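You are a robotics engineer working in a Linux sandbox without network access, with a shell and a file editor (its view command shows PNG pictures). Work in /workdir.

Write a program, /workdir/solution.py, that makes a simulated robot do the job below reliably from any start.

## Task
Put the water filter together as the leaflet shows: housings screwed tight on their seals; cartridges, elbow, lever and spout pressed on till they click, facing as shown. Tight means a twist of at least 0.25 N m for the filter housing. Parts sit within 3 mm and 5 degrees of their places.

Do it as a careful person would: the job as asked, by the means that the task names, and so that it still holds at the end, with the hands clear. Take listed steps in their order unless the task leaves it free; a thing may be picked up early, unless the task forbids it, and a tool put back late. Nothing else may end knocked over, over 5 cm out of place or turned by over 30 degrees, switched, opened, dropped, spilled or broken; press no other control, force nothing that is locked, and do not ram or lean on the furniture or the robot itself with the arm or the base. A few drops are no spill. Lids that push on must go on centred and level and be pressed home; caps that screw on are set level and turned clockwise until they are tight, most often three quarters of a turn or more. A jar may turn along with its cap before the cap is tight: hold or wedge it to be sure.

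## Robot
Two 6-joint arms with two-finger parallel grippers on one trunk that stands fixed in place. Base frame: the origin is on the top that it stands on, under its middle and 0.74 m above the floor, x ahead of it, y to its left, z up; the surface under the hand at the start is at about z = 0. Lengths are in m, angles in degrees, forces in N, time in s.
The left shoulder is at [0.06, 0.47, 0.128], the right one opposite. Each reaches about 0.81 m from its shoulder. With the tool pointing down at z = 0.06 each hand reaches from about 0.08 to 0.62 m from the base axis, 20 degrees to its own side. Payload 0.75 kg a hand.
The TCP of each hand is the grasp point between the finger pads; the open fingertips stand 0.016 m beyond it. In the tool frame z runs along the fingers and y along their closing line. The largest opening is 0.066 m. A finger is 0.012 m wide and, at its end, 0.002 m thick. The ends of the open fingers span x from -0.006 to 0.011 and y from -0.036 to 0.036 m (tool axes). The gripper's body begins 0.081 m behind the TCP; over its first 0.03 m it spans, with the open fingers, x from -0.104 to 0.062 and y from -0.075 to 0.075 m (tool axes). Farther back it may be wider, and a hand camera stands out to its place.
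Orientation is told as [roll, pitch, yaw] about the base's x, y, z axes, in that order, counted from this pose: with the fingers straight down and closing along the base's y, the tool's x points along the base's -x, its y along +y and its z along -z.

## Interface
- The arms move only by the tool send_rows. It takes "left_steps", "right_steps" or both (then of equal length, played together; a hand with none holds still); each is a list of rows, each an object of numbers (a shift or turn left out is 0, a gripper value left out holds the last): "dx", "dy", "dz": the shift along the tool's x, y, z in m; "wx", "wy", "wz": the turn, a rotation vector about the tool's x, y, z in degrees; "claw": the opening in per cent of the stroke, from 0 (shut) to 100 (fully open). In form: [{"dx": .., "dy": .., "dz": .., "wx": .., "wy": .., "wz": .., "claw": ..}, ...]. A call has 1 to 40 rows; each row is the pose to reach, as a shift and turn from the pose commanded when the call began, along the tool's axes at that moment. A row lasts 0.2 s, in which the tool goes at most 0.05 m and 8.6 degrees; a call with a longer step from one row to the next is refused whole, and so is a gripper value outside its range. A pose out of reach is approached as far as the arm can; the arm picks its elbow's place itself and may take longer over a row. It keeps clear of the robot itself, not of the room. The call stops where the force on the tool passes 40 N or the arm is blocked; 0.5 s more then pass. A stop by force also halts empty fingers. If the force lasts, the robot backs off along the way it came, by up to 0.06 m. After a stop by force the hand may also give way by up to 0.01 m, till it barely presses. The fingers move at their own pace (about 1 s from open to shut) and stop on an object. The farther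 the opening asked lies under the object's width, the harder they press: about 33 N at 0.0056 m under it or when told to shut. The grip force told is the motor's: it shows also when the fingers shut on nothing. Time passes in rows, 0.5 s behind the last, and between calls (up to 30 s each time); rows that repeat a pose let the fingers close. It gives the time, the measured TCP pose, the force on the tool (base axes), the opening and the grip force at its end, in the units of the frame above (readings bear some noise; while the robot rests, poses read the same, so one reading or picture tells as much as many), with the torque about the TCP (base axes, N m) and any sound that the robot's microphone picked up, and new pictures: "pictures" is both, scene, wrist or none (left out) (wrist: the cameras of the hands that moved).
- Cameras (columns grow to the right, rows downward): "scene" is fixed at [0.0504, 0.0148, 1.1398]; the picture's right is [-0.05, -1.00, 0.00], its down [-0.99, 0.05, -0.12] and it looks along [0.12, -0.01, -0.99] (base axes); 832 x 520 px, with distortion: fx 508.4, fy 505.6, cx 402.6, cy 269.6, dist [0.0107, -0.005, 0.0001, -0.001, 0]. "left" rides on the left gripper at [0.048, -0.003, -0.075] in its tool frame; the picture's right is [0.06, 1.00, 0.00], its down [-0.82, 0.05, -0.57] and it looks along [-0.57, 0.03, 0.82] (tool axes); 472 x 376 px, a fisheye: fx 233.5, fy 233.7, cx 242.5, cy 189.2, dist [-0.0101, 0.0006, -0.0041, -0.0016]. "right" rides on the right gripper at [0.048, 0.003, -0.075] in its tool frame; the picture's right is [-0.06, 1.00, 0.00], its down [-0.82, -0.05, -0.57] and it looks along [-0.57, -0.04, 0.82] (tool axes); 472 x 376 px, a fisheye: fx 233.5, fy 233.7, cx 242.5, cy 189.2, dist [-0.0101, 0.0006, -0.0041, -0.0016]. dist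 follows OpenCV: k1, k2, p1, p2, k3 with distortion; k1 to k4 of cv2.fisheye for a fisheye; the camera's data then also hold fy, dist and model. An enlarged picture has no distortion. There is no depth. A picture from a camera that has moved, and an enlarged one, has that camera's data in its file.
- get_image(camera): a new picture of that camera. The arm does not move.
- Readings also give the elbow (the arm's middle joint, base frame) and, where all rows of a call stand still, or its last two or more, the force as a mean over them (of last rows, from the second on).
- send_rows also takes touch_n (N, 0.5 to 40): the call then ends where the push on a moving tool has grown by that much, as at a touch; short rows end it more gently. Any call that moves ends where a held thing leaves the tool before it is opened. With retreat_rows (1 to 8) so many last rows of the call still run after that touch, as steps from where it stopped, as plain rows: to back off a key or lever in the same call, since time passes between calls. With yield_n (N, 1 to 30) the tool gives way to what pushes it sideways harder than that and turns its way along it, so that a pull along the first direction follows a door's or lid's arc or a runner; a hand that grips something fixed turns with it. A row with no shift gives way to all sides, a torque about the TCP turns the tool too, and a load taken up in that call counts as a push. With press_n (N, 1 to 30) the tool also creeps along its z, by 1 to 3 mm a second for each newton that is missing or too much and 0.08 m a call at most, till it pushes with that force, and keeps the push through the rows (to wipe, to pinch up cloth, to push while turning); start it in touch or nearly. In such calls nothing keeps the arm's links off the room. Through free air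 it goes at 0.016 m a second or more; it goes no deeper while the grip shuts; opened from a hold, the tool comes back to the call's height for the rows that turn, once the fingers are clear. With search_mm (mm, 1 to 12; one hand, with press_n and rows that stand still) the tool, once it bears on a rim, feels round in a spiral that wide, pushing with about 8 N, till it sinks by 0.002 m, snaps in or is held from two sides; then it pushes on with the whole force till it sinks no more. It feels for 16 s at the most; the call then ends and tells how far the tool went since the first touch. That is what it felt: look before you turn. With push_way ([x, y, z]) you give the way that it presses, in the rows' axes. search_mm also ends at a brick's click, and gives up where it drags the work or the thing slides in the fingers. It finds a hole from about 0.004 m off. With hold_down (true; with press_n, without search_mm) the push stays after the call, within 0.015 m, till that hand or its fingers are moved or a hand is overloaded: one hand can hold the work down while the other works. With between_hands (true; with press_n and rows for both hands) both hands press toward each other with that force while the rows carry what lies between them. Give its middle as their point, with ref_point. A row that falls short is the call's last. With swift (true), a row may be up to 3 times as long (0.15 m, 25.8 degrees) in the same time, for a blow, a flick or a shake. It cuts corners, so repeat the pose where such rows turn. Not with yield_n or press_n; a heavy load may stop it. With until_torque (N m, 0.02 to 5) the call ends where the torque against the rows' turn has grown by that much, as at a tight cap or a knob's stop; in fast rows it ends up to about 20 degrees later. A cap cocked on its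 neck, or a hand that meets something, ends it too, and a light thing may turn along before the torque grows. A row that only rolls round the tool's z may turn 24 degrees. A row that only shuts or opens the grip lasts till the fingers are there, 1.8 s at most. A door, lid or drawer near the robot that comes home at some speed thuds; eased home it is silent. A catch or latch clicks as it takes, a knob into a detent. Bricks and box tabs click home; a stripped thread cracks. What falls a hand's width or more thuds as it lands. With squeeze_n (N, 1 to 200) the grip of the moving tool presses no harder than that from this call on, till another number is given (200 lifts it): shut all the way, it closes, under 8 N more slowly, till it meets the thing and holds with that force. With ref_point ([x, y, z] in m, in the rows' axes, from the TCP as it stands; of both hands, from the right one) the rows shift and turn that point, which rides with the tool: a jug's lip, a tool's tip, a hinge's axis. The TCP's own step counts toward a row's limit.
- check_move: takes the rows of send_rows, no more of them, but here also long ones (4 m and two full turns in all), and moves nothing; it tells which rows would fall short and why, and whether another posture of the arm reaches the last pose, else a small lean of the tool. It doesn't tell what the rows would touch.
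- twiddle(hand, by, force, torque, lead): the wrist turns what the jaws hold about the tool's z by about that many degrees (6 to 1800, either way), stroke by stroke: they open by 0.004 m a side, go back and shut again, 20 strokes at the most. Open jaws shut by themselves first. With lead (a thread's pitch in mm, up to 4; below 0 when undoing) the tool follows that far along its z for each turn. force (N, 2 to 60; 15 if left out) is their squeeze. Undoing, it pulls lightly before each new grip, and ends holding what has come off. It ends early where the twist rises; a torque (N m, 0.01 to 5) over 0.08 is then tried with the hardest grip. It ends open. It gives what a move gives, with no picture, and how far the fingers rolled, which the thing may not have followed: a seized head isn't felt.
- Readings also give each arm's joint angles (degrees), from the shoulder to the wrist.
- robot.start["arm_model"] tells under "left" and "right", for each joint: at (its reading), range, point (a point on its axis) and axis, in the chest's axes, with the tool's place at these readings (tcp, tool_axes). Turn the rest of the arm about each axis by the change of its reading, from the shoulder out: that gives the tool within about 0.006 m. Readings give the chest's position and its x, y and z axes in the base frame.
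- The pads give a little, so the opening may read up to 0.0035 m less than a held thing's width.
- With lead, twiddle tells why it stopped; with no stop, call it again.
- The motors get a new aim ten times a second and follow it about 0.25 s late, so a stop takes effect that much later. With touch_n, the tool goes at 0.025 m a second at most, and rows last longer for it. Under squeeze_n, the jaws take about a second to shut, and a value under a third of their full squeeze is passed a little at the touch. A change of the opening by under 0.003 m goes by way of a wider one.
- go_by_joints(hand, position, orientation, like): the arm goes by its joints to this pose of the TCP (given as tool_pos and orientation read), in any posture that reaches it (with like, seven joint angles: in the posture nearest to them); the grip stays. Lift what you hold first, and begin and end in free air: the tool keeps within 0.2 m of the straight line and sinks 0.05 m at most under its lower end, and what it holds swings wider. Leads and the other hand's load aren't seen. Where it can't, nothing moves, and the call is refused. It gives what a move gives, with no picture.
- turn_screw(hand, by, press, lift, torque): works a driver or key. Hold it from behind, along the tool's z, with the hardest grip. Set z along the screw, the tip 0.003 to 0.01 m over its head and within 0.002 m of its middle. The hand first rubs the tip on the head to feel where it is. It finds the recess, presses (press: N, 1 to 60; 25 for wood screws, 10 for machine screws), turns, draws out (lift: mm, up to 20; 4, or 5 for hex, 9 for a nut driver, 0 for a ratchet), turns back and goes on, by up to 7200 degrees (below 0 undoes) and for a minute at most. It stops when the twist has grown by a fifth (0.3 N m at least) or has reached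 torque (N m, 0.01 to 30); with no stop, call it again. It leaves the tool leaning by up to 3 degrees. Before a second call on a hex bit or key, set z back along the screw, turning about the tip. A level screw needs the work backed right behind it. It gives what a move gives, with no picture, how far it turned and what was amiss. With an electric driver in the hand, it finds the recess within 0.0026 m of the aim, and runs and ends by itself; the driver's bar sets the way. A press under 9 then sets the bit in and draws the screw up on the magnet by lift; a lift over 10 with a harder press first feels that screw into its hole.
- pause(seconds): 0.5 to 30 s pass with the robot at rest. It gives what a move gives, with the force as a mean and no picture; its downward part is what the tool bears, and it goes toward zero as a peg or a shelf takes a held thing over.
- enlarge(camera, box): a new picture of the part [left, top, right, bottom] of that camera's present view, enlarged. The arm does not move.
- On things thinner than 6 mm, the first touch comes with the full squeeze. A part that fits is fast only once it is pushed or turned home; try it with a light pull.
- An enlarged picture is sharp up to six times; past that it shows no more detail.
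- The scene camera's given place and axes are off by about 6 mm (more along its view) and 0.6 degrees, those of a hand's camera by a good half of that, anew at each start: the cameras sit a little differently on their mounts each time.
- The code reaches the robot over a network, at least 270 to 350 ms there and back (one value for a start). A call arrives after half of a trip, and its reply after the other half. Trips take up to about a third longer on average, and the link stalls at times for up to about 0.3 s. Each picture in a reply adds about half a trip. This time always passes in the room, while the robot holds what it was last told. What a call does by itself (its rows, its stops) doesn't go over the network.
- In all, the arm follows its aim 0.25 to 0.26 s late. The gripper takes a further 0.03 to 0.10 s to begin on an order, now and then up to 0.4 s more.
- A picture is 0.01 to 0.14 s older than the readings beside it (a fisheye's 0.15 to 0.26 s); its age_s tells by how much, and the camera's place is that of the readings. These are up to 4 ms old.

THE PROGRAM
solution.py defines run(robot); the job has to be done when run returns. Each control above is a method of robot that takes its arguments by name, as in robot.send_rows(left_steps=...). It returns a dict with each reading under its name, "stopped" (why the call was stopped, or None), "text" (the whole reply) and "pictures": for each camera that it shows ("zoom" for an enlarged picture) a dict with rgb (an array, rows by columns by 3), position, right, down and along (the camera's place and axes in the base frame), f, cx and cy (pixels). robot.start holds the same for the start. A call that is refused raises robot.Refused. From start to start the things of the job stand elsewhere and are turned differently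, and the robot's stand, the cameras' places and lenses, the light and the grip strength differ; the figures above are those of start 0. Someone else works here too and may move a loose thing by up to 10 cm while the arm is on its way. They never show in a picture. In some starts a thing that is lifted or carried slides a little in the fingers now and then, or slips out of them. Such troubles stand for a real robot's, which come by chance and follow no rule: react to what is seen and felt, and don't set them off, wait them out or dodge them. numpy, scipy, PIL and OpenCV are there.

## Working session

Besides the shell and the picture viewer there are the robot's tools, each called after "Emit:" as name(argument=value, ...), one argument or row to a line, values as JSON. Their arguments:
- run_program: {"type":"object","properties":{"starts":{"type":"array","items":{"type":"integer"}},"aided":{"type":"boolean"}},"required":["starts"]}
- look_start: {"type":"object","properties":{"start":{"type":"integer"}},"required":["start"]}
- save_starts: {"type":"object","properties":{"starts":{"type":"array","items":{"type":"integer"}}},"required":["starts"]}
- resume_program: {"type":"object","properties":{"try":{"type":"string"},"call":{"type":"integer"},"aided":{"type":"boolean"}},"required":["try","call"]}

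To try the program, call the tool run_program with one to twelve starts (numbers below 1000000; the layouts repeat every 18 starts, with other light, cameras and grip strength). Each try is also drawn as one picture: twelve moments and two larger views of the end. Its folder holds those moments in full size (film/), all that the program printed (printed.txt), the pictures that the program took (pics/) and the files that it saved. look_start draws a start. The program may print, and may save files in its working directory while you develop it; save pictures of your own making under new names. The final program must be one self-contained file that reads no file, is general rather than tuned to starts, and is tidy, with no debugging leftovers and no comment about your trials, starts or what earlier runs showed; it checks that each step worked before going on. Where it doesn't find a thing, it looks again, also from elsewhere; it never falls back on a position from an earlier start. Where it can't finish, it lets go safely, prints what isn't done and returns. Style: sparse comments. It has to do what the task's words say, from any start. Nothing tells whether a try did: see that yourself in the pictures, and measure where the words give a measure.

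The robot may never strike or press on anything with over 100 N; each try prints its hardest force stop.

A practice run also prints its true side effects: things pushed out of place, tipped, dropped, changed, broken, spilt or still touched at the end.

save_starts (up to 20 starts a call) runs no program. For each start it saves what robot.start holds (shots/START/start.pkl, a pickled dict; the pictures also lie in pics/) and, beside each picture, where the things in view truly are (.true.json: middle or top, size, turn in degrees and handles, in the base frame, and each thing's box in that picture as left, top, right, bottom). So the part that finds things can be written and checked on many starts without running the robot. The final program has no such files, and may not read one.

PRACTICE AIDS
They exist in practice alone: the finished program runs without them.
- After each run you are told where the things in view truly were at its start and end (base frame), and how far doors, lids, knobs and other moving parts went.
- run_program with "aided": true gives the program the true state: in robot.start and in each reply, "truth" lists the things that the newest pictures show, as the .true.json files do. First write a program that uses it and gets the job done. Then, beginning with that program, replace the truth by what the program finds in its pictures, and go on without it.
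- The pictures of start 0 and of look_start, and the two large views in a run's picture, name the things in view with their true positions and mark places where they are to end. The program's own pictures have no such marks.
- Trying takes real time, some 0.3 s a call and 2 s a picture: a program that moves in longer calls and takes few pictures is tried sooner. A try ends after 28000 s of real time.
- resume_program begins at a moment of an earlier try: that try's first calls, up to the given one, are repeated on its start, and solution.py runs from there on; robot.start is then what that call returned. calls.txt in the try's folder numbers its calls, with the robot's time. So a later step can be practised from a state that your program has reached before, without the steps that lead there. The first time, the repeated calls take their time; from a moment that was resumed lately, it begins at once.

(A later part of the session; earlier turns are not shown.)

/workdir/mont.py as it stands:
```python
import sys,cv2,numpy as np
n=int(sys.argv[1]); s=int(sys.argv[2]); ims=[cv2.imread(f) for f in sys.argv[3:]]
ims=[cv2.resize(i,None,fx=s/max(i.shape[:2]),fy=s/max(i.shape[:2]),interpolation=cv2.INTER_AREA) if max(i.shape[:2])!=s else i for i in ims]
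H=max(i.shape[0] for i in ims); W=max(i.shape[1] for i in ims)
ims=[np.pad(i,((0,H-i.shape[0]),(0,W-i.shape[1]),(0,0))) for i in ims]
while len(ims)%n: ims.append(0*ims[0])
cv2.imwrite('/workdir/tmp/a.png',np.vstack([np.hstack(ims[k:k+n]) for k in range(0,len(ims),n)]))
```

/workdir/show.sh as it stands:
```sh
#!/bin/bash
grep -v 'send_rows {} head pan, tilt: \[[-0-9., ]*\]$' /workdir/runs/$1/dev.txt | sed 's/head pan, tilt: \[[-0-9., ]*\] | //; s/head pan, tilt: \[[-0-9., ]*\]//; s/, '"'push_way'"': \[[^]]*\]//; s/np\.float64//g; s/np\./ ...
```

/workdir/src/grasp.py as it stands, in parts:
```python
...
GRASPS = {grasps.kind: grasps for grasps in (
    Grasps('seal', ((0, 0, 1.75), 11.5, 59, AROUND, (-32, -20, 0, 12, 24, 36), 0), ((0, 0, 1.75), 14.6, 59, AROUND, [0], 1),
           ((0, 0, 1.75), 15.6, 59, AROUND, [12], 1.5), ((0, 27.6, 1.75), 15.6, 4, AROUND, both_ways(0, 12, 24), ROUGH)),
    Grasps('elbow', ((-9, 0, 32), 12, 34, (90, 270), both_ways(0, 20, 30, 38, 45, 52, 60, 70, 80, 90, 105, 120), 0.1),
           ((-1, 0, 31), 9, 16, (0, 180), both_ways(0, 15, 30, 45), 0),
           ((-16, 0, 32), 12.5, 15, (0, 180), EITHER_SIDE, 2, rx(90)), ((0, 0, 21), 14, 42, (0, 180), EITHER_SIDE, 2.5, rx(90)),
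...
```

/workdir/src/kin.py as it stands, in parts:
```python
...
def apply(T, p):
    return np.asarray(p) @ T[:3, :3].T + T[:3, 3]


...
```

```bash
cd /workdir; cat src/find.py
```

```text
# ---- Finding things

WANTED = {'base': 1, 'leaflet': 1, 'tray': 2, 'housing': 2, 'carbon': 1, 'seal': 2, 'lever': 1, 'sediment': 1, 'spout': 1, 'elbow': 1}
YAWS = {'tray': (0, 90), 'leaflet': (-110, -70)}
LEAST = {kind: 0.55 for kind in WANTED} | {'base': 0.72, 'tray': 0.45, 'spout': 0.48}
SPOUT_AXIS = np.array([*np.outer(range(15, 130, 8), Z), *(rx(np.arange(0, 181, 15)) @ Y * 30 + [0, -30, 130])]) / 1000
HOLDER, CRADLES = pose(rx(2), (0, 0.096, 0.0055)), [(x, -0.075, 0.015) for x in (-0.055, 0.055)]


@lru_cache(None)
def template(kind, direction):
    """Some points, tangents and colours of a model's outline, seen from a direction."""
    model = MODELS[kind]
    p, along, _, inner, outer = silhouette(model, pose(), model.middle + 0.45 * unit(np.array(direction)), 500)
    some = np.flatnonzero(~akin(inner, outer))
    some = some[(np.arange(70) * 0.618 % 1 * len(some)).astype(int)] if len(some) else some
    return p[some], along[some], inner[some]


def widened(image, pixels):
    return cv2.dilate(image, np.ones((2 * int(pixels + 0.5) + 1,) * 2, np.uint8))


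def covered(view, scene):
    """The pixels that the solids of a scene take up."""
    mask = np.zeros(view.rgb.shape[:2], np.uint8)
    for model, T in scene:
        for s in model.solids:
            p = apply(T, np.linspace(s.a, s.b, 9).reshape(-1, 3))
            p = p[angle_between(p - view.T[:3, 3], view.T[:3, 2]) < 75]
            if len(p):
                cv2.fillConvexPoly(mask, cv2.convexHull(np.int32(view.project(p))), 1)
    return mask > 0


def edge_maps(view):
    """The strength of a view's edges in eight directions, without those of the robot."""
    tone = np.stack(tones(cv2.GaussianBlur(view.image, (0, 0), 0.8)), -1) * np.float32([0.4, 0.55, 0.55])
    gx, gy = cv2.Sobel(tone, -1, 1, 0), cv2.Sobel(tone, -1, 0, 1)
    xx, yy, xy = (gx * gx).sum(-1), (gy * gy).sum(-1), (gx * gy).sum(-1)
    robot = widened(np.float32(covered(view, view.blockers)), 3)
    strength = (xx + yy) / (xx + yy + 0.12 ** 2) * (1 - 0.7 * robot)
    return np.float32([strength * np.maximum(0, ((yy - xx) * np.cos(a) - 2 * xy * np.sin(a)) / (xx + yy + 1e-9)) ** 2
                       for a in np.arange(8) * np.pi / 4])


def matches(view, maps, kind, rest, region, solid, base):
    """Scores and poses of the best matches of a thing's outline, all over a region of the table or base and all round."""
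    model, eye, size = MODELS[kind], view.T[:3, 3], np.array(view.rgb.shape[1::-1])
    rest = pose(p=apply(rest, model.middle) * [-1, -1, 0]) @ rest
    middle, extent = apply(rest, model.middle), np.linalg.norm(apply(rest, model.corners)[:, :2], axis=1).max()
    slack = 0.0015 + 0.05 * extent
    grid = np.mgrid[region[0][0]:region[1][0]:1.2 * slack, region[0][1]:region[1][1]:1.2 * slack, 0:1].reshape(3, -1).T
    grid[distances(grid + 0.02 * Z, base, np.ones(len(grid))) < 0, 2] = BASE_MARKS[0, 2]
    grid = grid[view.shows(view.project(grid + middle), 0)]
    if not len(grid):
        return []
    scale = view.f / np.median(np.linalg.norm(grid + middle - eye, axis=1))
    colours = sorted({s.colour for s in model.solids} - {None, 'white top'})
    tints = np.array([widened(np.float32(0.1 + 0.9 * looks(c, view.image)), slack * scale) for c in colours])
    near = np.array([(widened(m, slack * scale) + widened(m, 0.4 * slack * scale)) / 2 for m in maps])
    promise = widened(near.max(0) * tints.max(0), np.median(model.half) * scale)
    grid = grid[promise[tuple(view.project(grid + middle).astype(int).T[::-1])] > 0.5]
    if kind in GRASPS:
        grid = grid[distances(grid + 0.005 * Z, [(ROBOT_STAND, pose())], np.ones(len(grid))) > 0]
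        to = grid + middle - eye
        grid = grid[cast([*solid, *view.blockers], eye, unit(to))[0] > np.linalg.norm(to, axis=1)]
    yaws = [0] if kind in ROUND and rest[2, 2] > 0.99 else np.arange(*YAWS.get(kind, (0, 360)), np.degrees(2 * slack / extent))
    cells, found = np.floor(grid / 0.1) @ [100, 1, 0], []
    for cell in np.unique(cells):
        spots = grid[cells == cell]
        centre = spots.mean(0)
        for yaw in yaws:
            T = pose(rz(yaw), centre) @ rest
            p, along, inner = template(kind, tuple(np.round(5 * unit(apply(inv(T), eye) - model.middle))))
            p, left = apply(T, p), spots
            uv, J = view.project(p), view.slopes(p)
            way = np.round(heading(np.einsum('nij,nj->in', J, along @ T[:3, :3].T)) / 22.5).astype(int) % 8
            tint = np.searchsorted(colours, inner)
            for n, keep in ((10, 80), (len(p), 1)) if len(p) else ():
                at = uv[:n] + ((left - centre) @ J[:n].reshape(-1, 3).T).reshape(len(left), n, 2) + 0.5
                u, v = np.clip(at, 0, size - 1).astype(int).transpose(2, 0, 1)
                score = np.where(view.shows(at, 0), near[way[:n], v, u] * tints[tint[:n], v, u], 0.3).mean(1)
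                left = left[np.argsort(-score)[:keep]]
            found += [(score.max(), pose(p=left[0] - centre) @ T, eye)] if len(p) else []
    return found


def sparkle(views, T, others):
    """How much of the spout at T glitters where its chrome mirrors the room above, 0 to 1."""
    p, found = apply(T, SPOUT_AXIS), [np.full(1, 0.75)]
    along = unit(np.gradient(p, axis=0))
    for view in views:
        eye = view.T[:3, 3]
        ray = unit(p - eye)
        seen = view.shows(view.project(p)) & (cast([*others, *view.blockers], eye, ray)[0] > np.linalg.norm(p - eye, axis=1))
        across = unit(np.cross(along, ray))[:, None] * np.linspace(-0.003, 0.003, 7)[:, None]
        y = tones(cv2.remap(view.image, np.float32(view.project(p[:, None] + across)), None, cv2.INTER_LINEAR))[0]
        upward = 2 * np.sum(ray * along, 1) * along[:, 2] - ray[:, 2] > 0.2
        found.append((ramp(y.std(1), 0.05, 0.15) * ramp(y.max(1), 4.5, 4.9))[seen & upward])
    return np.concatenate(found).mean()


class Survey:
    """Finds things in a set of views, whose own errors are scatter."""

    def __init__(self, world, views, scatter, region=None):
        self.world, self.views, self.scatter = world, views, scatter
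        self.table = (-0.02, -0.7), world.walls
        self.region = self.table if region is None else region
        self.edges = [edge_maps(view) for view in views]
        self.explained = []

    def judge(self, thing, starts=1):
        """Fits a thing in the views that show it best; tells how well it matches, or None if none shows it."""
        if thing.kind == 'base':
            self.world.calibration.put_base(thing.T)
        others = self.world.scenery(thing) + [(ROBOT_STAND, pose())]
        shown = [(len(contour(view, thing.model, thing.T, others)[0]), k) for k, view in enumerate(self.views)
                 if view.shows(view.project(thing.corners)).mean() > 0.4]
        views = [self.views[k] for count, k in sorted(shown)[:-4:-1] if count > 25]
        fits = [thing.refine(view, others, self.scatter, starts) for view in views]
        counts = np.array([fit.count for fit in fits], float)
        if counts.sum() > 20:
            quality = np.average([fit.score * (fit.surprise < 30) for fit in fits], weights=counts ** 2)
            return quality + 0.4 * (sparkle(views, thing.T, others) - 0.75) if thing.kind == 'spout' else quality

    def openness(self, thing):
        """The share of a thing's outline that other things leave open in the best view."""
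        counts = [[len(contour(view, thing.model, thing.T, others)[0]) for others in (self.world.scenery(), ())]
                  for view in self.views]
        return max((shown / max(whole, 1) for shown, whole in counts), default=0)

    def guesses(self, kind, rests, wide):
        for thing in set(self.world.things) - set(self.explained):
            self.explained.append(thing)
            for view, maps in zip(self.views, self.edges):
                outline = np.zeros(maps.shape[1:], np.float32)
                outline[tuple(np.int32(contour(view, thing.model, thing.T)[1] + 0.5).T[::-1])] = 1
                maps *= 1 - 0.7 * widened(outline, 3)
        solid = [(ROBOT_STAND, pose())] + [(t.model, t.T) for t in self.world.things if t.kind not in ('tray', 'rails')]
        base = [(t.model, t.T) for t in self.world.all('base') if self.world.begun and kind in GRASPS]
        return [match for view, maps in zip(self.views, self.edges) if view.fisheye == wide
                for rest in rests for match in matches(view, maps, kind, rest, self.region, solid, base)]

    def lay(self, thing, eye):
        """Slides a part along the line of sight till it rests on the table, a tray or the base; tells if it is propped up."""
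        below = [(t.model, t.T) for t in self.world.things if t.kind in ('tray', 'rails', 'base')]
        propped, squat = False, np.ptp(thing.corners[:, 2]) < 0.07
        for most in (0, 0.25, 0.25, 0.1):
            p, above = skin_balls(thing.model, thing.T)[:, :3], thing.middle * [1, 1, 0] + 10 * Z
            ground = np.maximum(10 - cast(below, above, unit(p - above))[0], 0)
            propped |= np.ptp(ground[p[:, 2] < p[:, 2].min() + 0.01]) > 0.002 and thing.kind != 'seal'
            lift, most = np.c_[np.ones(len(p)), np.cross(p - p.mean(0), Z)[:, :2]], most * propped * squat
            rise, *tip = linprog([1, 0, 0], -lift, p[:, 2] - ground, bounds=[(None, None), (-most, most), (-most, most)]).x
            thing.T = nudged(thing.T, np.r_[(eye - thing.middle) / (eye - thing.middle)[2] * rise, tip, 0], p.mean(0))
        return propped

    def rank(self, kind, guesses, tries=6, loose=False):
        """Fits the best few of the guesses that differ; the things come back in the order of their quality."""
        tried, near = [], self.region is not self.table
        for score, T, eye in sorted(guesses, key=lambda guess: -guess[0]):
            thing, corners = Thing(kind, T), apply(T, MODELS[kind].corners)
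            extent = np.linalg.norm((corners - thing.middle)[:, :2], axis=1).max()
            slack = 0.0015 + 0.05 * extent
            if any(np.linalg.norm(other.middle - thing.middle) < 0.9 * extent for other in self.world.all(kind)) or \
                    any(np.abs(old - corners).max() < 4 * slack for old, _ in tried):
                continue
            thing.unsure = kind in GRASPS and (self.lay(thing, eye) or loose or 0.1 < abs(T[2, 2]) < 0.99)
            lift, tilt = (0.003, 12) if thing.unsure else (0.002, 1.5) if kind in GRASPS else (0.0003, 0.05)
            thing.doubt = spread([slack, slack, lift], [tilt, tilt, np.degrees(slack / extent)])
            refuted = sum(k == kind and np.linalg.norm(p - thing.middle) < 0.015 for k, p in self.world.refuted)
            thing.quality = self.judge(thing, 4 if near or kind == 'spout' else 1) or 0
            thing.quality += -ramp(self.openness(thing), 0.75, 0.2) if near else 0.3 * (score - 0.8) - 0.15 * refuted
            thing.match = score  #dev
            tried.append((corners, thing))
            if len(tried) == tries:
                break
        things = sorted((thing for _, thing in tried), key=lambda thing: -thing.quality)
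        note('  rank', kind, ['%.2f/%.2f' % (t.match, t.quality) for t in things[:5]], things and (bool(things[0].unsure), truth_of(things[0])))  #dev
        return things

    def review(self):
        """Doubts or forgets the things that do not show where they were."""
        world = self.world
        for thing in [thing for thing in world.things if thing.kind in WANTED and thing.seat is None]:
            if thing.kind != 'base' and all(arm.held is not thing for arm in world.arms.values()):
                before, thing.doubt = thing.T, spread([0.004, 0.004, 0.0002], [0.05, 0.05, 3])
                quality = self.judge(thing)
                note('  review', thing.kind, quality and round(quality, 2))  #dev
                if quality is not None and quality < LEAST[thing.kind] - 0.05:
                    thing.T, thing.unsure = before, True
                    if thing.kind not in GRASPS:
                        world.things.remove(thing)

    def find(self, kind):
        """Adds the missing things of a kind, trying the likelier ways for them to lie first."""
        world, guesses = self.world, []
        holders = [tray.T @ pose(rz(a)) @ HOLDER for tray in world.all('tray') for a in range(0, 360, 90)]
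        stages = [(rests[kind], False) for rests in (RESTS, FALLEN, LEANING)[:2 + world.begun] if kind in GRASPS]
        stages.append((RESTS[kind], True))
        convincing = LEAST[kind] + (0 if kind == 'tray' or kind == 'spout' and not world.begun else 0.22)
        while len(world.all(kind)) < WANTED[kind]:
            things = self.rank(kind, [(0.8, T, T[:3, 3] + Z) for T in holders], 8) if kind == 'spout' else self.rank(kind, guesses)
            while stages and not (things and things[0].quality > convincing):
                more = self.guesses(kind, *stages.pop(0))
                things, guesses = sorted(things + self.rank(kind, more), key=lambda thing: -thing.quality), guesses + more
            if not things or things[0].quality < LEAST[kind]:
                return
            things[0].unsure |= things[0].quality < 0.8 or world.begun or things[0].T[2, 2] < 0.9
            world.things.append(things[0])
            if kind == 'base':
                world.calibration.put_base(things[0].T)
            elif kind == 'seal' and not world.all('rails'):
                self.find_rails(things[0])

    def find_rails(self, seal):
        """The seals come on rails, which lie along one side of a tray."""
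        for T in (tray.T @ pose(rz(a)) for tray in self.world.all('tray') for a in range(0, 360, 90)):
            if np.linalg.norm(apply(T, CRADLES) - seal.middle, axis=1).min() < 0.02:
                self.world.things.append(Thing('rails', T))
                self.lay(seal, seal.middle + Z)
                seal.doubt = spread([0.004, 0.004, 0.001], 1.5)
                return self.judge(seal)


def find_walls(world, views):
    """The walls stand behind the table and at its left, where its wood ends."""
    grid = np.mgrid[0.1:0.9:0.005, -0.6:0.9:0.005, 0:1][..., 0].transpose(1, 2, 0)
    wood = np.zeros(grid.shape[:2], bool)
    for view in views:
        uv = view.project(grid)
        wood |= view.shows(uv) & (looks('wood', cv2.remap(view.image, np.float32(uv), None, cv2.INTER_LINEAR)) > 0.7)
    wood = cv2.morphologyEx(np.uint8(wood), cv2.MORPH_OPEN, np.ones((7, 7), np.uint8))
    world.walls = tuple(grid[..., k][wood.sum(1 - k, keepdims=True) * wood > 25].max(initial=world.walls[k]) for k in (0, 1))
    world.enclose(CLUTTER)


def take_post(world, points, *how):
    """Takes the nearest free hand that can see some points to where it does, and tells which; None if there is none."""
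    for arm in sorted(world.arms.values(), key=lambda arm: np.linalg.norm(SHOULDER[arm.side] - points.mean(0))):
        if not arm.held:
            world.park(world.other(arm))
            q = world.vantage(arm, points, *how)
            if q is not None:
                arm.travel(q)
                return arm


def photograph(world, points, *how):
    """A wide and an enlarged view of some points, if a hand can see them."""
    arm = take_post(world, points, *how)
    wide = arm and world.look(arm.side)
    return [wide, world.zoom(wide, points)] if arm else []


def fallen_cartridge(thing):
    return thing.kind in ('sediment', 'carbon') and abs(thing.T[2, 2]) < 0.7


def bore_shows(view, thing, others):
    """Above zero if a view shows a cartridge's bore at its foot, or a plain head; below zero if the other way round."""
    T, eye, sign = Fit([view], thing.model, thing.T, spread(0.002, 1), others).T, view.T[:3, 3], 0
    for height, outward in ((0, -1), (2 * thing.model.half[2], 1)):
        p = apply(T, np.vstack([rz(np.arange(0, 360, 30)) @ [r, 0, height] for r in (0.002, 0.005, 0.011)]))
        hidden = cast([*others, *view.blockers], eye, unit(p - eye))[0] < np.linalg.norm(p - eye, axis=1)
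        if angle_between(eye - p[0], outward * T[:3, 2]) < 72 and view.shows(view.project(p)).all() and not hidden.any():
            y = tones(cv2.remap(view.image, np.float32(view.project(p)[None]), None, cv2.INTER_LINEAR))[0]
            note('  bore', outward, '%.2f' % np.ptp(np.percentile(y, (10, 90))))  #dev
            sign += outward * (0.3 - np.ptp(np.percentile(y, (10, 90))))
    return sign


def near_look(thing, views):
    """Where to look at a part from, so as to see it from near by and from another side than in some views."""
    middle, radius, axis = thing.middle, thing.model.radius, thing.T[:3, 2] * fallen_cartridge(thing)

    def dislike(q, eyes):
        return 6 * np.linalg.norm(eyes - middle, axis=1) - 3 * np.abs(unit(eyes - middle) @ axis) + \
            sum(3 * ramp(angle_between(eyes - middle, view.T[:3, 3] - middle), 60, 10) for view in views)

    points = middle + (radius + 0.01) * np.vstack([X, Y, -X, -Y, Z, 0 * Z]) * [1, 1, 0.8]
    return points, (0.12 + 2 * radius, 0.42), (15, 55), [thing], dislike


def inspect(world, thing):
    """Makes sure of a part, and of how it lies, by near looks from three sides; forgets it if it is not there."""
    views, middle = [], thing.middle
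    for _ in range(3):
        views += photograph(world, *near_look(thing, views))[1:]
    keep_views(world, views, 'near', thing)  #dev
    world.things.remove(thing)
    survey = Survey(world, views, spread(0.002, 0.5), (middle[:2] - 0.03, middle[:2] + 0.03))
    found = survey.rank(thing.kind, [(1, thing.T, middle + Z)], loose=True)
    for rests in (RESTS[thing.kind] + FALLEN[thing.kind], LEANING[thing.kind]):
        guesses = survey.guesses(thing.kind, rests, False)
        found += survey.rank(thing.kind, guesses, loose=True) + survey.rank(thing.kind, guesses, 3)
        best = max(found, key=lambda thing: thing.quality, default=None)
        if best and best.quality > 0.8:
            break
    for view in views: best and snap('inspect', view, world, best)  #dev
    if best and best.quality > LEAST[thing.kind] + 0.07:
        thing.T, thing.unsure = best.T, False
        if fallen_cartridge(thing) and sum(bore_shows(view, thing, world.scenery()) for view in views) < 0:
            thing.T = thing.T @ pose(rx(180), 2 * thing.model.middle)
        world.things.append(thing)
    else:
        world.refuted.append((thing.kind, middle))
    note('  inspect', thing.kind, thing in world.things, truth_of(thing))  #dev
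    return thing in world.things


def inspect_base(world, base):
    """Makes sure of the base's place by near looks; forgets the base if it is not there."""
    for _ in range(2):
        views = photograph(world, apply(world.calibration.base(), BASE_MARKS), (0.26, 0.4), (0, 40))
        fit = views and world.follow_base(views[:1])
        note('  inspect base', fit and (fit.good, round(fit.score, 2), round(fit.count), pg(fit.miss)))  #dev
        if fit and fit.good:
            base.unsure = False
            return True
    world.things.remove(base)
    return False


def best_match(world, thing, trials):
    """Fits a thing from one trial (views, pose, doubt, boldness) after another till it matches well; tells how well."""
    others, found = world.scenery(thing), []
    for views, thing.T, thing.doubt, bold in trials:
        fits = [thing.refine(view, others, spread(0.0005, 0.3), 3 + 2 * bold) for view in views]
        counts, scores = np.array([(fit.count * (fit.count > 20), fit.score * (fit.surprise < 30)) for fit in fits]).T
        found.append((counts @ (scores - 0.4) - 4 * bold, counts @ scores / max(counts.sum(), 1), thing.T))
        _, quality, thing.T = max(found, key=lambda entry: entry[0])
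        if quality > 0.82:
            break
    note('  match', len(found), '%.2f' % quality, ['%.0f' % f[0] for f in found], ['%.2f/%d' % (f.score, f.count) for f in fits])  #dev
    return quality


def find_in_hand(world, arm, views, slip):
    """Finds the held part in some views, allowing for more and more of a slide in the fingers."""
    thing, trials, expected = arm.held, [], arm.T @ arm.grip
    lever = expected[:3, :3] @ (thing.model.middle - arm.pinch)
    for order, bold, sunk in ((1, 1, 0), (-1, 1, 0), (1, 2, 8), (-1, 2, 8), (1, 3, 18), (-1, 3, -10), (-1, 3, 18)):
        shift, turn = bold * slip, bold * 1200 * slip
        doubt = spread([shift, 0.001, shift], [turn / 3, turn, turn / 2], arm.T[:3, :3], lever) + \
            spread(0, [0, 0, 6 * (bold - 1)], expected[:3, :3], lever)
        trials.append((views[::order], raised(expected, -sunk / 1000), doubt, bold))
    if best_match(world, thing, trials) < LEAST[thing.kind]:
        raise Trouble('the %s cannot be made out in the hand' % thing.kind)
    note('  measure', pg(gap(thing.T, expected, expected[:3, 3])), truth_of(thing))  #dev
    arm.grip = inv(arm.T) @ thing.T


def find_seated(world, thing, views, expected):
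    """Finds a part on the base in some views, allowing for more and more of a turn; tells whether it is there."""
    trials = []
    for turn in (0,) if thing.kind in ROUND else (0, -10, 10, -20, 20, -35, 35):
        T = expected @ pose(rz(turn))
        doubt = spread([0.0008, 0.0008, 0.003], [3, 3, 4] if thing.kind == 'seal' else [1, 1, 4], arm=T[:3, :3] @ thing.model.middle)
        trials += [(views[::order], T, doubt, 1 + (turn != 0)) for order in (1, -1)[:len(views)]]
    return best_match(world, thing, trials) > LEAST[thing.kind] - 0.05


class Sweep:
    """Looks over the table, at the places that have been seen least first."""

    def __init__(self, world, spots):
        self.world, self.views = world, []
        self.grid = np.mgrid[0.015:0.7:0.03, -0.555:0.7:0.03, 0.01:1][..., 0].transpose(1, 2, 0)
        self.need = 1 + sum(6 * (np.linalg.norm(self.grid[..., :2] - spot[:2], axis=2) < 0.16) for spot in spots) + 0 * self.grid[..., 0]

    def unseen(self):
        world, p = self.world, self.grid.reshape(-1, 3)
        solid = [(ROBOT_STAND, pose())] + [(t.model, t.T) for t in world.things if t.kind not in ('tray', 'rails')]
        left = np.all(p[:, :2] < np.subtract(world.walls, 0.02), 1) * (distances(p, solid, np.full(len(p), 0.01)) > 0.005) * 1.0
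        for view in self.views[1::2]:
            to = p - view.T[:3, 3]
            clear = cast([*solid, *view.blockers], view.T[:3, 3], unit(to))[0] > np.linalg.norm(to, axis=1)
            left[clear & view.shows(view.project(p), 0.05 * view.f)] *= 0.05
        return self.need * left.reshape(self.need.shape)

    def look(self, count, enough):
        """Up to count more looks, as long as enough is left unseen."""
        before = len(self.views)
        for _ in range(count):
            unseen = self.unseen()
            worth = cv2.GaussianBlur(unseen, (11, 11), 4, borderType=cv2.BORDER_CONSTANT)
            if worth.max() < enough:
                break
            window = np.linalg.norm(self.grid - self.grid.reshape(-1, 3)[worth.argmax()], axis=2) < 0.2
            window &= unseen > 0.3 * unseen[window].max()
            points = self.grid[window]
            self.views += photograph(self.world, np.vstack([points + 0.04 * way for way in (X, Y, -X, -Y)]), (0.4, 0.52), (0, 35))
            self.need[window] *= 0.5
            if self.world.all('base'):
                find_walls(self.world, self.views[-2:])
            note('  sweep', np.round(points.mean(0)[:2], 2), len(points), round(worth.max(), 3), len(self.views), np.round(self.world.walls, 2))  #dev
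        return self.views[before:]


def find_base(world):
    """Finds the base with an arm whose errors are not known yet."""
    sweep = Sweep(world, [0.3 * X])
    for _ in range(15):
        views = sweep.look(1, 0)
        Survey(world, views, spread(0.02, 3)).find('base')
        if world.all('base'):
            if world.sight_base(views[:1]).good:
                world.all('base')[0].unsure = False
                return
            world.things.remove(*world.all('base'))
    raise Trouble('the base is nowhere to be seen')


def take_stock(world, spots=()):
    """Looks at some spots, then over the whole table, till all things are where they are thought to be."""
    world.enclose(CLUTTER)
    sweep, checks = Sweep(world, spots), {kind: inspect for kind in GRASPS} | {'base': inspect_base}
    if spots and not all([inspect_base(world, base) for base in world.all('base')]):
        sweep = Sweep(world, [world.calibration.base()[:3, 3]])
    for count, enough in ((3, 0.8) if spots else (11, 0.07), (3, 0), (5, 0), (8, 0), (8, 0)):
        views = sweep.look(count, enough)
        keep_views(world, views)  #dev
        survey = Survey(world, views, spread(0.004, 0.7))
        survey.review()
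        for kind in WANTED:
            for _ in range(3):
                survey.find(kind)
                if kind not in checks or all([checks[kind](world, thing) for thing in world.all(kind) if thing.unsure]):
                    break
        if all(len(world.all(kind)) == count for kind, count in WANTED.items()):
            break
    for arm in world.arms.values():
        world.park(arm)
    world.enclose(0)
    if not world.all('base'):
        raise Trouble('the base is nowhere to be seen')
```

```bash
cd /workdir; d=runs/025_start88; python mont.py 4 480 $d/o0750_measure0.jpg $d/o0750_measure1.jpg $d/o0758_measure0.jpg $d/o0758_measure1.jpg $d/o0768_measure0.jpg $d/o0768_measure1.jpg $d/o0781_measure0.jpg $d/o0781_measure1.jpg $d/o0833_measure0.jpg $d/o0833_measure1.jpg $d/o0842_measure0.jpg $d/o0842_measure1.jpg
```

```text
(no output)
```

View /workdir/tmp/a.png

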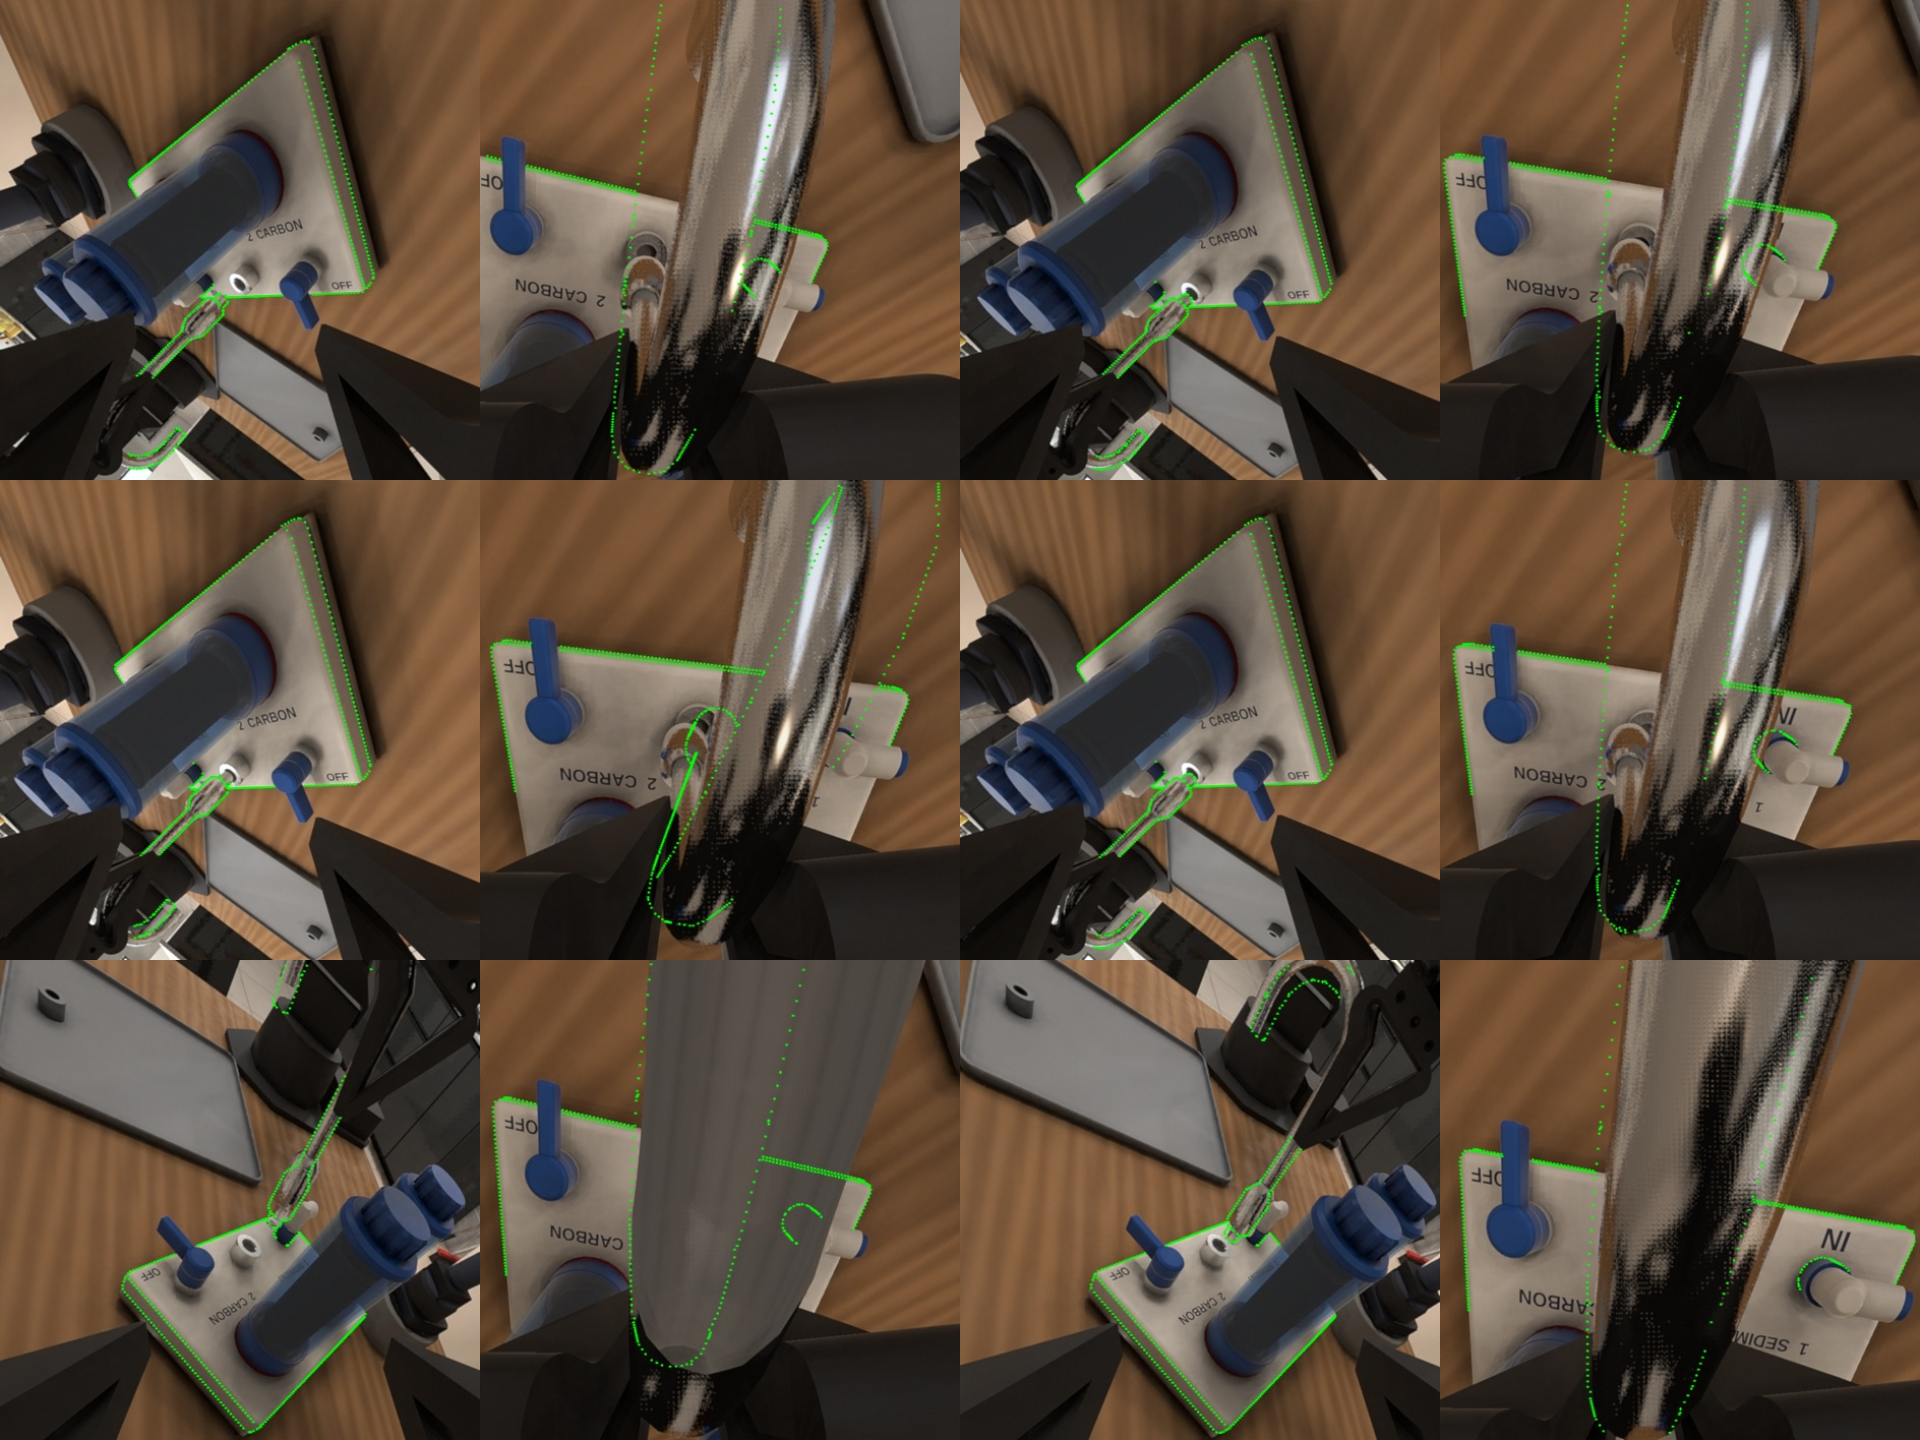

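```bash
cd /workdir; cat > t39.py <<'E'
import glob,re
from fv import *
g=GRASPS['spout']
for d in sorted(glob.glob('runs/02[2-9]_start*')):
    L=open(d+'/dev.txt').read().split('\n')
    idx=[i for i,l in enumerate(L) if 'PLAN spout' in l]
    for a,b in zip(idx,idx[1:]+[len(L)]):
        m=re.search(r'PLAN spout (\w+) (\w+) (\S+) row (\d+) lean (\S+) (\S+) yaw (\S+)',L[a]); row=int(m[4]); G=g.G[row,0]
        cam=apply(G,np.array([0.048,0,-0.075]))
        ms=[re.search(r"match \d+ (\S+) .*\] (\[.*\])",l) for l in L[a:b] if '  match' in l]
        low=sum('lowered' in l for l in L[a:b])
        tr=[l.split('TROUBLE')[1][:40] for l in L[a:b] if 'TROUBLE' in l]
        print(d[5:],m[2],'row',row,'yaw',m[7],'cam',np.round(cam*1000).astype(int),[x[2] for x in ms[:2]],'low',low,tr)
E
OMP_NUM_THREADS=1 python t39.py | sort -k4,4n | cut -c1-200
```

```text
022_start40 True row 5 yaw -0 cam [-12 -44 193] [] low 1 []
022_start42 True row 5 yaw 0 cam [-12 -44 193] [] low 1 []
023_start57 True row 5 yaw -0 cam [-12 -44 193] [] low 1 []
023_start68 True row 5 yaw 0 cam [-12 -44 193] [] low 1 []
024_start76 True row 5 yaw 0 cam [-12 -44 193] [] low 0 [' the spout slipped out of the fingers']
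024_start78 True row 5 yaw 0 cam [-12 -44 193] [] low 0 [' the spout slipped out of the fingers']
022_start53 True row 6 yaw -0 cam [  0 -46 193] [] low 2 []
023_start70 True row 6 yaw -0 cam [  0 -46 193] [] low 1 []
023_start71 True row 6 yaw -0 cam [  0 -46 193] [] low 1 []
025_start89 True row 6 yaw -0 cam [  0 -46 193] ["['0.57/223', '0.23/132']", "['0.66/226', '0.54/112']"] low 1 []
022_start48 True row 7 yaw 0 cam [ 12 -44 193] [] low 1 []
023_start17 True row 7 yaw 0 cam [ 12 -44 193] [] low 1 []
023_start70 True row 7 yaw 0 cam [ 12 -44 193] [] low 1 [' the spout faces the wrong way']
025_start84 True row 7 yaw -0 cam [ 12 -44 193] [] low 0 [' the spout slipped out of the fingers']
025_start85 True row 7 yaw 0 cam [ 12 -44 193] ["['0.53/346', '0.18/164']", "['0.45/296', '0.68/157']"] low 3 []
025_start88 True row 7 yaw -0 cam [ 12 -44 193] ["['0.40/136', '0.39/144']", "['0.52/186', '0.36/166']"] low 1 [' the spout does not click', ' the spout slipped out of the fingers']
025_start88 True row 7 yaw -0 cam [ 12 -44 193] ["['0.42/312', '0.42/152']"] low 0 [' the spout cannot be made out in the han']
025_start88 True row 7 yaw -0 cam [ 12 -44 193] ["['0.52/288', '0.23/165']", "['0.53/192', '0.35/142']"] low 4 [' the spout does not click']
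022_start43 True row 17 yaw -0 cam [ 12  44 193] [] low 1 []
024_start80 True row 19 yaw -0 cam [-12  44 193] ["['0.65/289', '0.34/192']", "['0.60/275', '0.39/220']"] low 1 []
022_start38 True row 29 yaw 0 cam [-16 -59 182] [] low 1 []
024_start74 True row 29 yaw 0 cam [-16 -59 182] [] low 0 [' the spout slipped out of the fingers']
025_start86 True row 30 yaw 0 cam [  0 -61 182] ["['0.64/81', '0.28/152']", "['0.51/160', '0.43/163']"] low 9 []
025_start90 True row 41 yaw -0 cam [ 16  59 182] ["['0.66/321', '0.27/168']", "['0.59/287', '0.39/179']"] low 1 []
022_start45 True row 42 yaw -0 cam [  0  61 182] [] low 1 []
023_start63 True row 42 yaw -0 cam [  0  61 182] [] low 1 [" out of the right arm's reach"]
023_start9 True row 42 yaw 0 cam [  0  61 182] [] low 1 []
023_start54 True row 43 yaw -0 cam [-16  59 182] [] low 1 []
022_start44 True row 53 yaw -0 cam [-19 -72 167] [] low 4 []
024_start72 True row 53 yaw -60 cam [-19 -72 167] [] low 0 [' the spout slipped out of the fingers']
024_start80 True row 53 yaw -0 cam [-19 -72 167] [] low 0 [' the spout slipped out of the fingers']
025_start90 True row 53 yaw -60 cam [-19 -72 167] ["['0.57/374', '0.35/152']", "['0.51/349', '0.41/165']"] low 3 [' the spout faces the wrong way']
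023_start55 True row 54 yaw 0 cam [  0 -75 167] [] low 3 []
025_start91 True row 54 yaw -0 cam [  0 -75 167] ["['0.61/226', '0.27/163']", "['0.56/221', '0.25/168']"] low 4 []
022_start41 True row 55 yaw 0 cam [ 19 -72 167] [] low 2 []
023_start67 True row 62 yaw 0 cam [ 65  37 167] [] low 0 [' the spout slipped out of the fingers', ' no spout can be brought to its place', ' no spout can be brought to its place', ' no spout can be b
025_start85 True row 62 yaw 0 cam [ 65  37 167] ["['0.58/256', '0.33/234']", "['0.52/170', '0.31/262']"] low 1 [' the spout faces the wrong way']
022_start46 True row 78 yaw 0 cam [  0 -84 151] [] low 1 []
024_start82 True row 78 yaw 0 cam [  0 -84 151] [] low 0 [' the spout slipped out of the fingers']
023_start69 True row 99 yaw -0 cam [  1   1 205] [] low 1 []
025_start87 True row 99 yaw 0 cam [  1   1 205] ["['0.51/290', '0.18/321']"] low 0 [' the spout cannot be made out in the han', ' the spout slipped out of the fingers']
022_start47 False row 156 yaw -55 cam [ 89   0 100] [] low 0 [' no spout can be brought to its place', ' no spout can be brought to its place', ' no spout can be brought to its place', ' no spout can 
025_start84 True row 203 yaw -0 cam [ 87 -23  52] [] low 0 [' the right arm was stopped in row 3 (rig']
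024_start76 True row 204 yaw -0 cam [90  0 52] [] low 0 [' the spout slipped out of the fingers']
023_start65 False row 340 yaw -23 cam [ 87   0 120] [] low 0 []
024_start82 True row 350 yaw -90 cam [ 72   0 141] ["['0.39/303', '0.61/217']", "['0.42/309', '0.57/214']"] low 2 []
025_start87 False row 350 yaw 27 cam [ 72   0 141] [] low 0 []
025_start87 True row 350 yaw -30 cam [ 72   0 141] ["['0.66/133', '0.50/21']", "['0.39/297', '0.65/139']"] low 1 []
023_start65 True row 351 yaw -90 cam [ 68  25 141] [] low 7 []
024_start80 True row 400 yaw 30 cam [-96   0  54] ["['0.55/247', '0.75/198']", "['0.69/227', '0.70/199']"] low 2 [' the spout faces the wrong way']
024_start78 True row 404 yaw 0 cam [ 90 -33  54] ["['0.62/211', '0.69/291']", "['0.62/211', '0.67/324']"] low 1 []
024_start72 True row 405 yaw -150 cam [96  0 54] ["['0.36/186', '0.42/240']", "['0.52/256', '0.26/174']"] low 2 [' the fingers missed the spout', ' the fingers missed the spout']
024_start76 True row 405 yaw -0 cam [96  0 54] ["['0.73/222', '0.63/357']", "['0.72/225', '0.55/371']"] low 1 []
025_start84 True row 405 yaw -60 cam [96  0 54] ["['0.68/225', '0.71/211']", "['0.69/241', '0.72/213']"] low 1 []
024_start74 True row 415 yaw -60 cam [87  0 30] ["['0.68/238', '0.58/185']", "['0.67/235', '0.63/195']"] low 1 []
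025_start84 False row 418 yaw -153 cam [96  0 43] [] low 0 [' the fingers missed the spout']
```

```bash
cd /workdir; for s in 86 90 91; do ./show.sh 025_start$s | sed -n '/PLAN spout/,$p' | grep -E 'PLAN|measure|lowered|hover|press|check|TROUBLE|sight' | cut -c1-170; done
```

```text
[981 2163s] PLAN spout right True 0.49 row 30 lean 13 12 yaw 0
[985 2171s]   sight spout 0.88 228 [4.8,1.0,0.1] [-0.5,-2.4,0.2] est-true [5.2,3.7,-2.1] yaw -88.1/-88 tilt 2.9/2
[991 2179s]   sight spout 0.9 218 [-0.3,-0.1,0.6] [0.0,0.5,-0.0] est-true [4.9,3.7,-1.5] yaw -88.1/-88 tilt 2.5/2
[1001 2198s]   measure [-0.5,-2.5,-1.5] [-0.7,0.4,-0.9] est-true [2.8,2.6,-1.2] yaw -74.9/-75 tilt 0.5/1
[1006 2205s]   measure [0.3,-0.4,0.3] [-0.0,-0.5,-0.0] est-true [3.1,2.7,-1.4] yaw -73.7/-73 tilt 0.5/1
[1009 2215s]   hover [0.3,-0.1,21.3] [0.0,-0.0,0.2]
[1010 2217s]   lowered 0 [2.0,2.3,13.9] [0.7,-0.3,0.3] F [1,11,16] T [-0.47,0.22,-0.05] []
[1011 2219s]   lowered 1 [2.8,1.9,14.0] [0.8,-0.5,-0.1] F [1,1,11] T [0.16,0.09,0.08] []
[1016 2221s]   measure [-1.2,-0.3,-0.0] [-0.1,1.0,0.3] est-true [2.9,2.3,-2.0] yaw -73.6/-73 tilt 1.3/1
[1017 2229s]   hover [0.6,0.4,20.0] [0.2,-0.0,-0.5]
[1018 2232s]   lowered 0 [1.8,2.4,13.5] [0.8,-0.3,0.2] F [2,11,15] T [-0.42,0.27,-0.11] []
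[1019 2234s]   lowered 1 [2.1,2.5,13.5] [0.9,-0.4,-0.1] F [1,7,16] T [0.03,0.21,0.06] []
[1024 2236s]   measure [-1.4,-0.6,0.4] [-0.2,0.5,0.4] est-true [2.6,2.1,-1.6] yaw -73.6/-73 tilt 0.7/1
[1025 2244s]   hover [2.1,-0.2,21.8] [-0.1,0.1,-0.3]
[1026 2246s]   lowered 0 [2.6,1.3,14.1] [0.5,-0.0,-0.4] F [4,16,4] T [-0.39,0.13,-0.07] []
[1027 2248s]   lowered 1 [2.7,2.6,14.2] [0.8,-0.2,-0.1] F [-1,-4,8] T [0.17,0.03,0.06] []
[1032 2250s]   measure [-0.2,-0.1,0.2] [-0.2,0.1,-0.2] est-true [2.9,2.0,-0.8] yaw -74.1/-73 tilt 0.4/1
[1034 2260s]   hover [-1.6,1.3,20.0] [-0.0,-0.0,-0.0]
[1035 2263s]   lowered 0 [1.8,3.1,14.1] [0.6,-0.4,-0.2] F [2,12,16] T [-0.42,0.24,-0.05] []
[1036 2265s]   lowered 1 [2.2,1.9,14.0] [0.6,-0.5,-0.3] F [0,1,10] T [0.36,-0.02,0.03] []
[1041 2267s]   measure [-1.2,-0.2,0.3] [-0.1,0.7,0.2] est-true [2.7,2.7,-1.5] yaw -73.8/-73 tilt 1.2/1
[1045 2280s]   hover [0.3,-2.1,21.0] [0.2,-0.0,0.2]
[1046 2283s]   lowered 0 [-0.2,-1.9,8.5] [0.1,0.1,0.0] F [0,2,4] T [-0.33,0.11,-0.11] []
[1047 2285s]   press 2 [0.4,-2.0,0.1] [-0.2,-0.0,-0.4] F [0,5,14] T [-0.44,0.24,-0.07] ['snap']
[1053 2289s]   check spout 0.6 tilt 0.0 yaw 1.1 TRUE mid [0.3,-75.0,117.0] yaw 1 tilt 0
[1057 2308s]   check elbow 0.0 tilt 0.5 yaw -0.5 TRUE mid [-81.2,-47.4,55.0] yaw -1 tilt 0
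[1060 2313s]   check spout 0.8 tilt 0.2 yaw 1.1 TRUE mid [0.3,-75.0,117.0] yaw 1 tilt 0
[866 1933s] PLAN spout right True 2.76 row 53 lean 26 24 yaw -60
[871 1944s]   sight spout 0.88 428 [3.6,-1.2,0.5] [-0.2,-0.1,-2.3] est-true [-1.4,0.5,-1.3] yaw -99.3/-99 tilt 2.1/2
[877 1952s]   sight spout 0.84 468 [-0.0,0.6,0.6] [-0.3,0.0,-0.2] est-true [-1.4,0.1,-0.7] yaw -99.5/-99 tilt 2.1/2
[890 1977s]   measure [2.2,3.3,-0.5] [0.7,-0.9,-6.8] est-true [-0.1,2.3,-1.0] yaw 27.6/28 tilt 0.6/1
[899 1992s]   measure [-0.9,1.8,0.8] [1.2,0.6,-0.5] est-true [0.2,3.2,-0.7] yaw 33.8/34 tilt 1.5/1
[903 2004s]   hover [-0.1,0.1,19.0] [-0.2,0.3,0.3]
[904 2007s]   lowered 0 [1.7,1.2,14.4] [0.5,-0.4,0.2] F [12,14,7] T [-0.32,0.27,0.11] []
[905 2010s]   lowered 1 [0.1,2.2,14.5] [0.8,-0.2,0.1] F [-7,-9,8] T [0.02,-0.13,-0.03] []
[910 2012s]   measure [1.0,-2.4,-0.6] [-1.1,-0.6,-0.8] est-true [-0.1,1.8,-0.9] yaw 33.6/33 tilt 1.7/2
[918 2024s]   measure [-0.6,0.1,0.9] [0.1,0.3,0.0] est-true [0.8,1.8,-1.3] yaw 34.5/34 tilt 0.4/0
[919 2032s]   hover [-0.0,-0.2,21.4] [0.1,0.0,-0.1]
[920 2034s]   lowered 0 [0.3,0.0,7.0] [0.0,-0.0,0.1] F [16,21,4] T [-0.18,0.16,0.07] []
[926 2038s]   check spout 1.7 tilt 2.0 yaw -59.8 TRUE mid [-26.4,-62.3,117.0] yaw -59 tilt 3
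[931 2057s]   sight spout 0.7 385 [-0.3,-0.3,0.8] [1.3,0.4,-0.0] est-true [-0.1,2.8,-0.7] yaw 34.7/35 tilt 3.3/3
[936 2063s]   sight spout 0.69 382 [-0.2,1.5,0.1] [1.1,0.3,-0.1] est-true [-0.3,4.1,-0.5] yaw 34.6/35 tilt 4.4/3
[941 2078s]   press 2 [1.4,0.8,2.0] [-0.1,-0.2,0.5] F [8,-12,8] T [0.35,0.32,-0.02] ['snap']
[945 2083s]   check spout 0.3 tilt 0.5 yaw -9.3 TRUE mid [-4.2,-73.9,117.0] yaw -9 tilt 0
[948 2092s]   check spout 0.6 tilt 0.1 yaw -9.2 TRUE mid [-4.2,-73.9,117.0] yaw -9 tilt 0
[948 2092s] TROUBLE the spout faces the wrong way
[967 2137s] PLAN spout left True 0.36 row 41 lean 12 12 yaw -0
[971 2144s]   sight spout 0.74 362 [3.6,-2.2,1.6] [-0.9,-1.9,4.7] est-true [4.6,1.6,-0.1] yaw 87.2/85 tilt 2.0/0
[977 2153s]   sight spout 0.82 375 [-3.6,0.1,-1.1] [0.5,1.4,-2.6] est-true [1.0,1.6,-1.1] yaw 84.6/85 tilt 0.5/0
[988 2169s]   measure [0.2,1.6,-0.8] [0.5,0.3,0.5] est-true [0.7,2.7,-2.0] yaw 94.9/94 tilt 0.5/0
[994 2178s]   measure [-1.0,-0.2,0.4] [0.0,0.1,0.2] est-true [0.7,2.2,-1.9] yaw 94.3/94 tilt 0.0/0
[995 2185s]   hover [-0.2,-0.1,21.3] [-0.3,0.1,0.2]
[996 2187s]   lowered 0 [0.6,-0.4,8.8] [-0.2,0.0,0.0] F [1,-3,5] T [0.31,0.19,0.04] []
[997 2190s]   press 2 [0.9,-0.0,0.3] [-0.1,-0.1,0.2] F [5,-8,15] T [0.35,0.28,0.06] ['snap']
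[1003 2195s]   check spout 0.1 tilt 0.5 yaw -0.4 TRUE mid [0.8,-74.2,117.0] yaw 0 tilt 0
[1007 2211s]   check elbow -0.0 tilt 0.4 yaw -0.5 TRUE mid [-80.5,-47.5,55.0] yaw 0 tilt 0
[1011 2221s]   check lever -0.3 tilt 0.5 yaw 0.2 TRUE mid [72.9,-61.2,52.0] yaw 0 tilt 0
[1014 2225s]   check spout 0.1 tilt 0.1 yaw -0.1 TRUE mid [0.8,-74.2,117.0] yaw 0 tilt 0
[875 1955s] PLAN spout right True 0.6 row 54 lean 26 24 yaw -0
[879 1966s]   sight spout 0.83 230 [2.7,-0.8,-1.3] [-0.2,1.5,-1.2] est-true [-0.7,-1.4,-2.9] yaw -94.5/-94 tilt 0.8/2
[885 1974s]   sight spout 0.84 237 [1.7,-0.5,-0.4] [-0.0,-0.3,0.2] est-true [1.0,-1.9,-3.3] yaw -94.3/-94 tilt 1.1/2
[894 1990s]   measure [-1.0,-0.2,1.2] [1.2,-0.6,-1.0] est-true [0.4,-0.8,-2.4] yaw -49.3/-49 tilt 1.4/2
[901 2001s]   measure [-0.1,-0.8,-0.0] [-0.3,-0.0,0.1] est-true [-0.1,-0.5,-1.5] yaw -47.8/-47 tilt 0.4/0
[904 2013s]   hover [0.1,-0.6,21.8] [0.2,0.1,-0.1]
[905 2016s]   lowered 0 [0.5,3.9,13.5] [0.5,-0.4,-0.2] F [3,2,8] T [-0.34,0.28,-0.04] []
[906 2018s]   lowered 1 [1.8,4.2,13.3] [0.9,-0.8,-0.0] F [4,10,14] T [0.17,-0.05,0.03] []
[911 2020s]   measure [2.1,2.8,0.1] [1.4,-1.1,0.8] est-true [-0.2,-0.6,-2.4] yaw -47.2/-47 tilt 1.5/2
[913 2030s]   hover [-0.3,-0.2,20.4] [-0.2,0.0,-0.0]
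[914 2032s]   lowered 0 [0.9,1.7,12.7] [0.4,-0.2,-0.1] F [8,20,4] T [-0.31,0.22,-0.03] []
[915 2035s]   lowered 1 [-1.0,-2.1,5.8] [-0.4,-0.0,0.3] F [-8,-18,-6] T [0.32,-0.2,0.03] []
[916 2037s]   press 2 [-0.1,1.2,-0.6] [-0.0,0.0,-0.1] F [1,5,10] T [-0.39,0.23,-0.04] ['snap']
[922 2042s]   check spout -0.4 tilt 0.3 yaw 0.4 TRUE mid [-0.3,-75.1,117.0] yaw 1 tilt 0
[926 2060s]   check elbow -0.1 tilt 0.0 yaw 0.8 TRUE mid [-81.8,-47.5,55.0] yaw 1 tilt 0
[930 2071s]   check lever 0.0 tilt 0.4 yaw -0.5 TRUE mid [71.2,-61.4,52.0] yaw 0 tilt 0
[934 2080s]   check spout 1.0 tilt 0.1 yaw 0.4 TRUE mid [-0.3,-75.1,117.0] yaw 1 tilt 0
```

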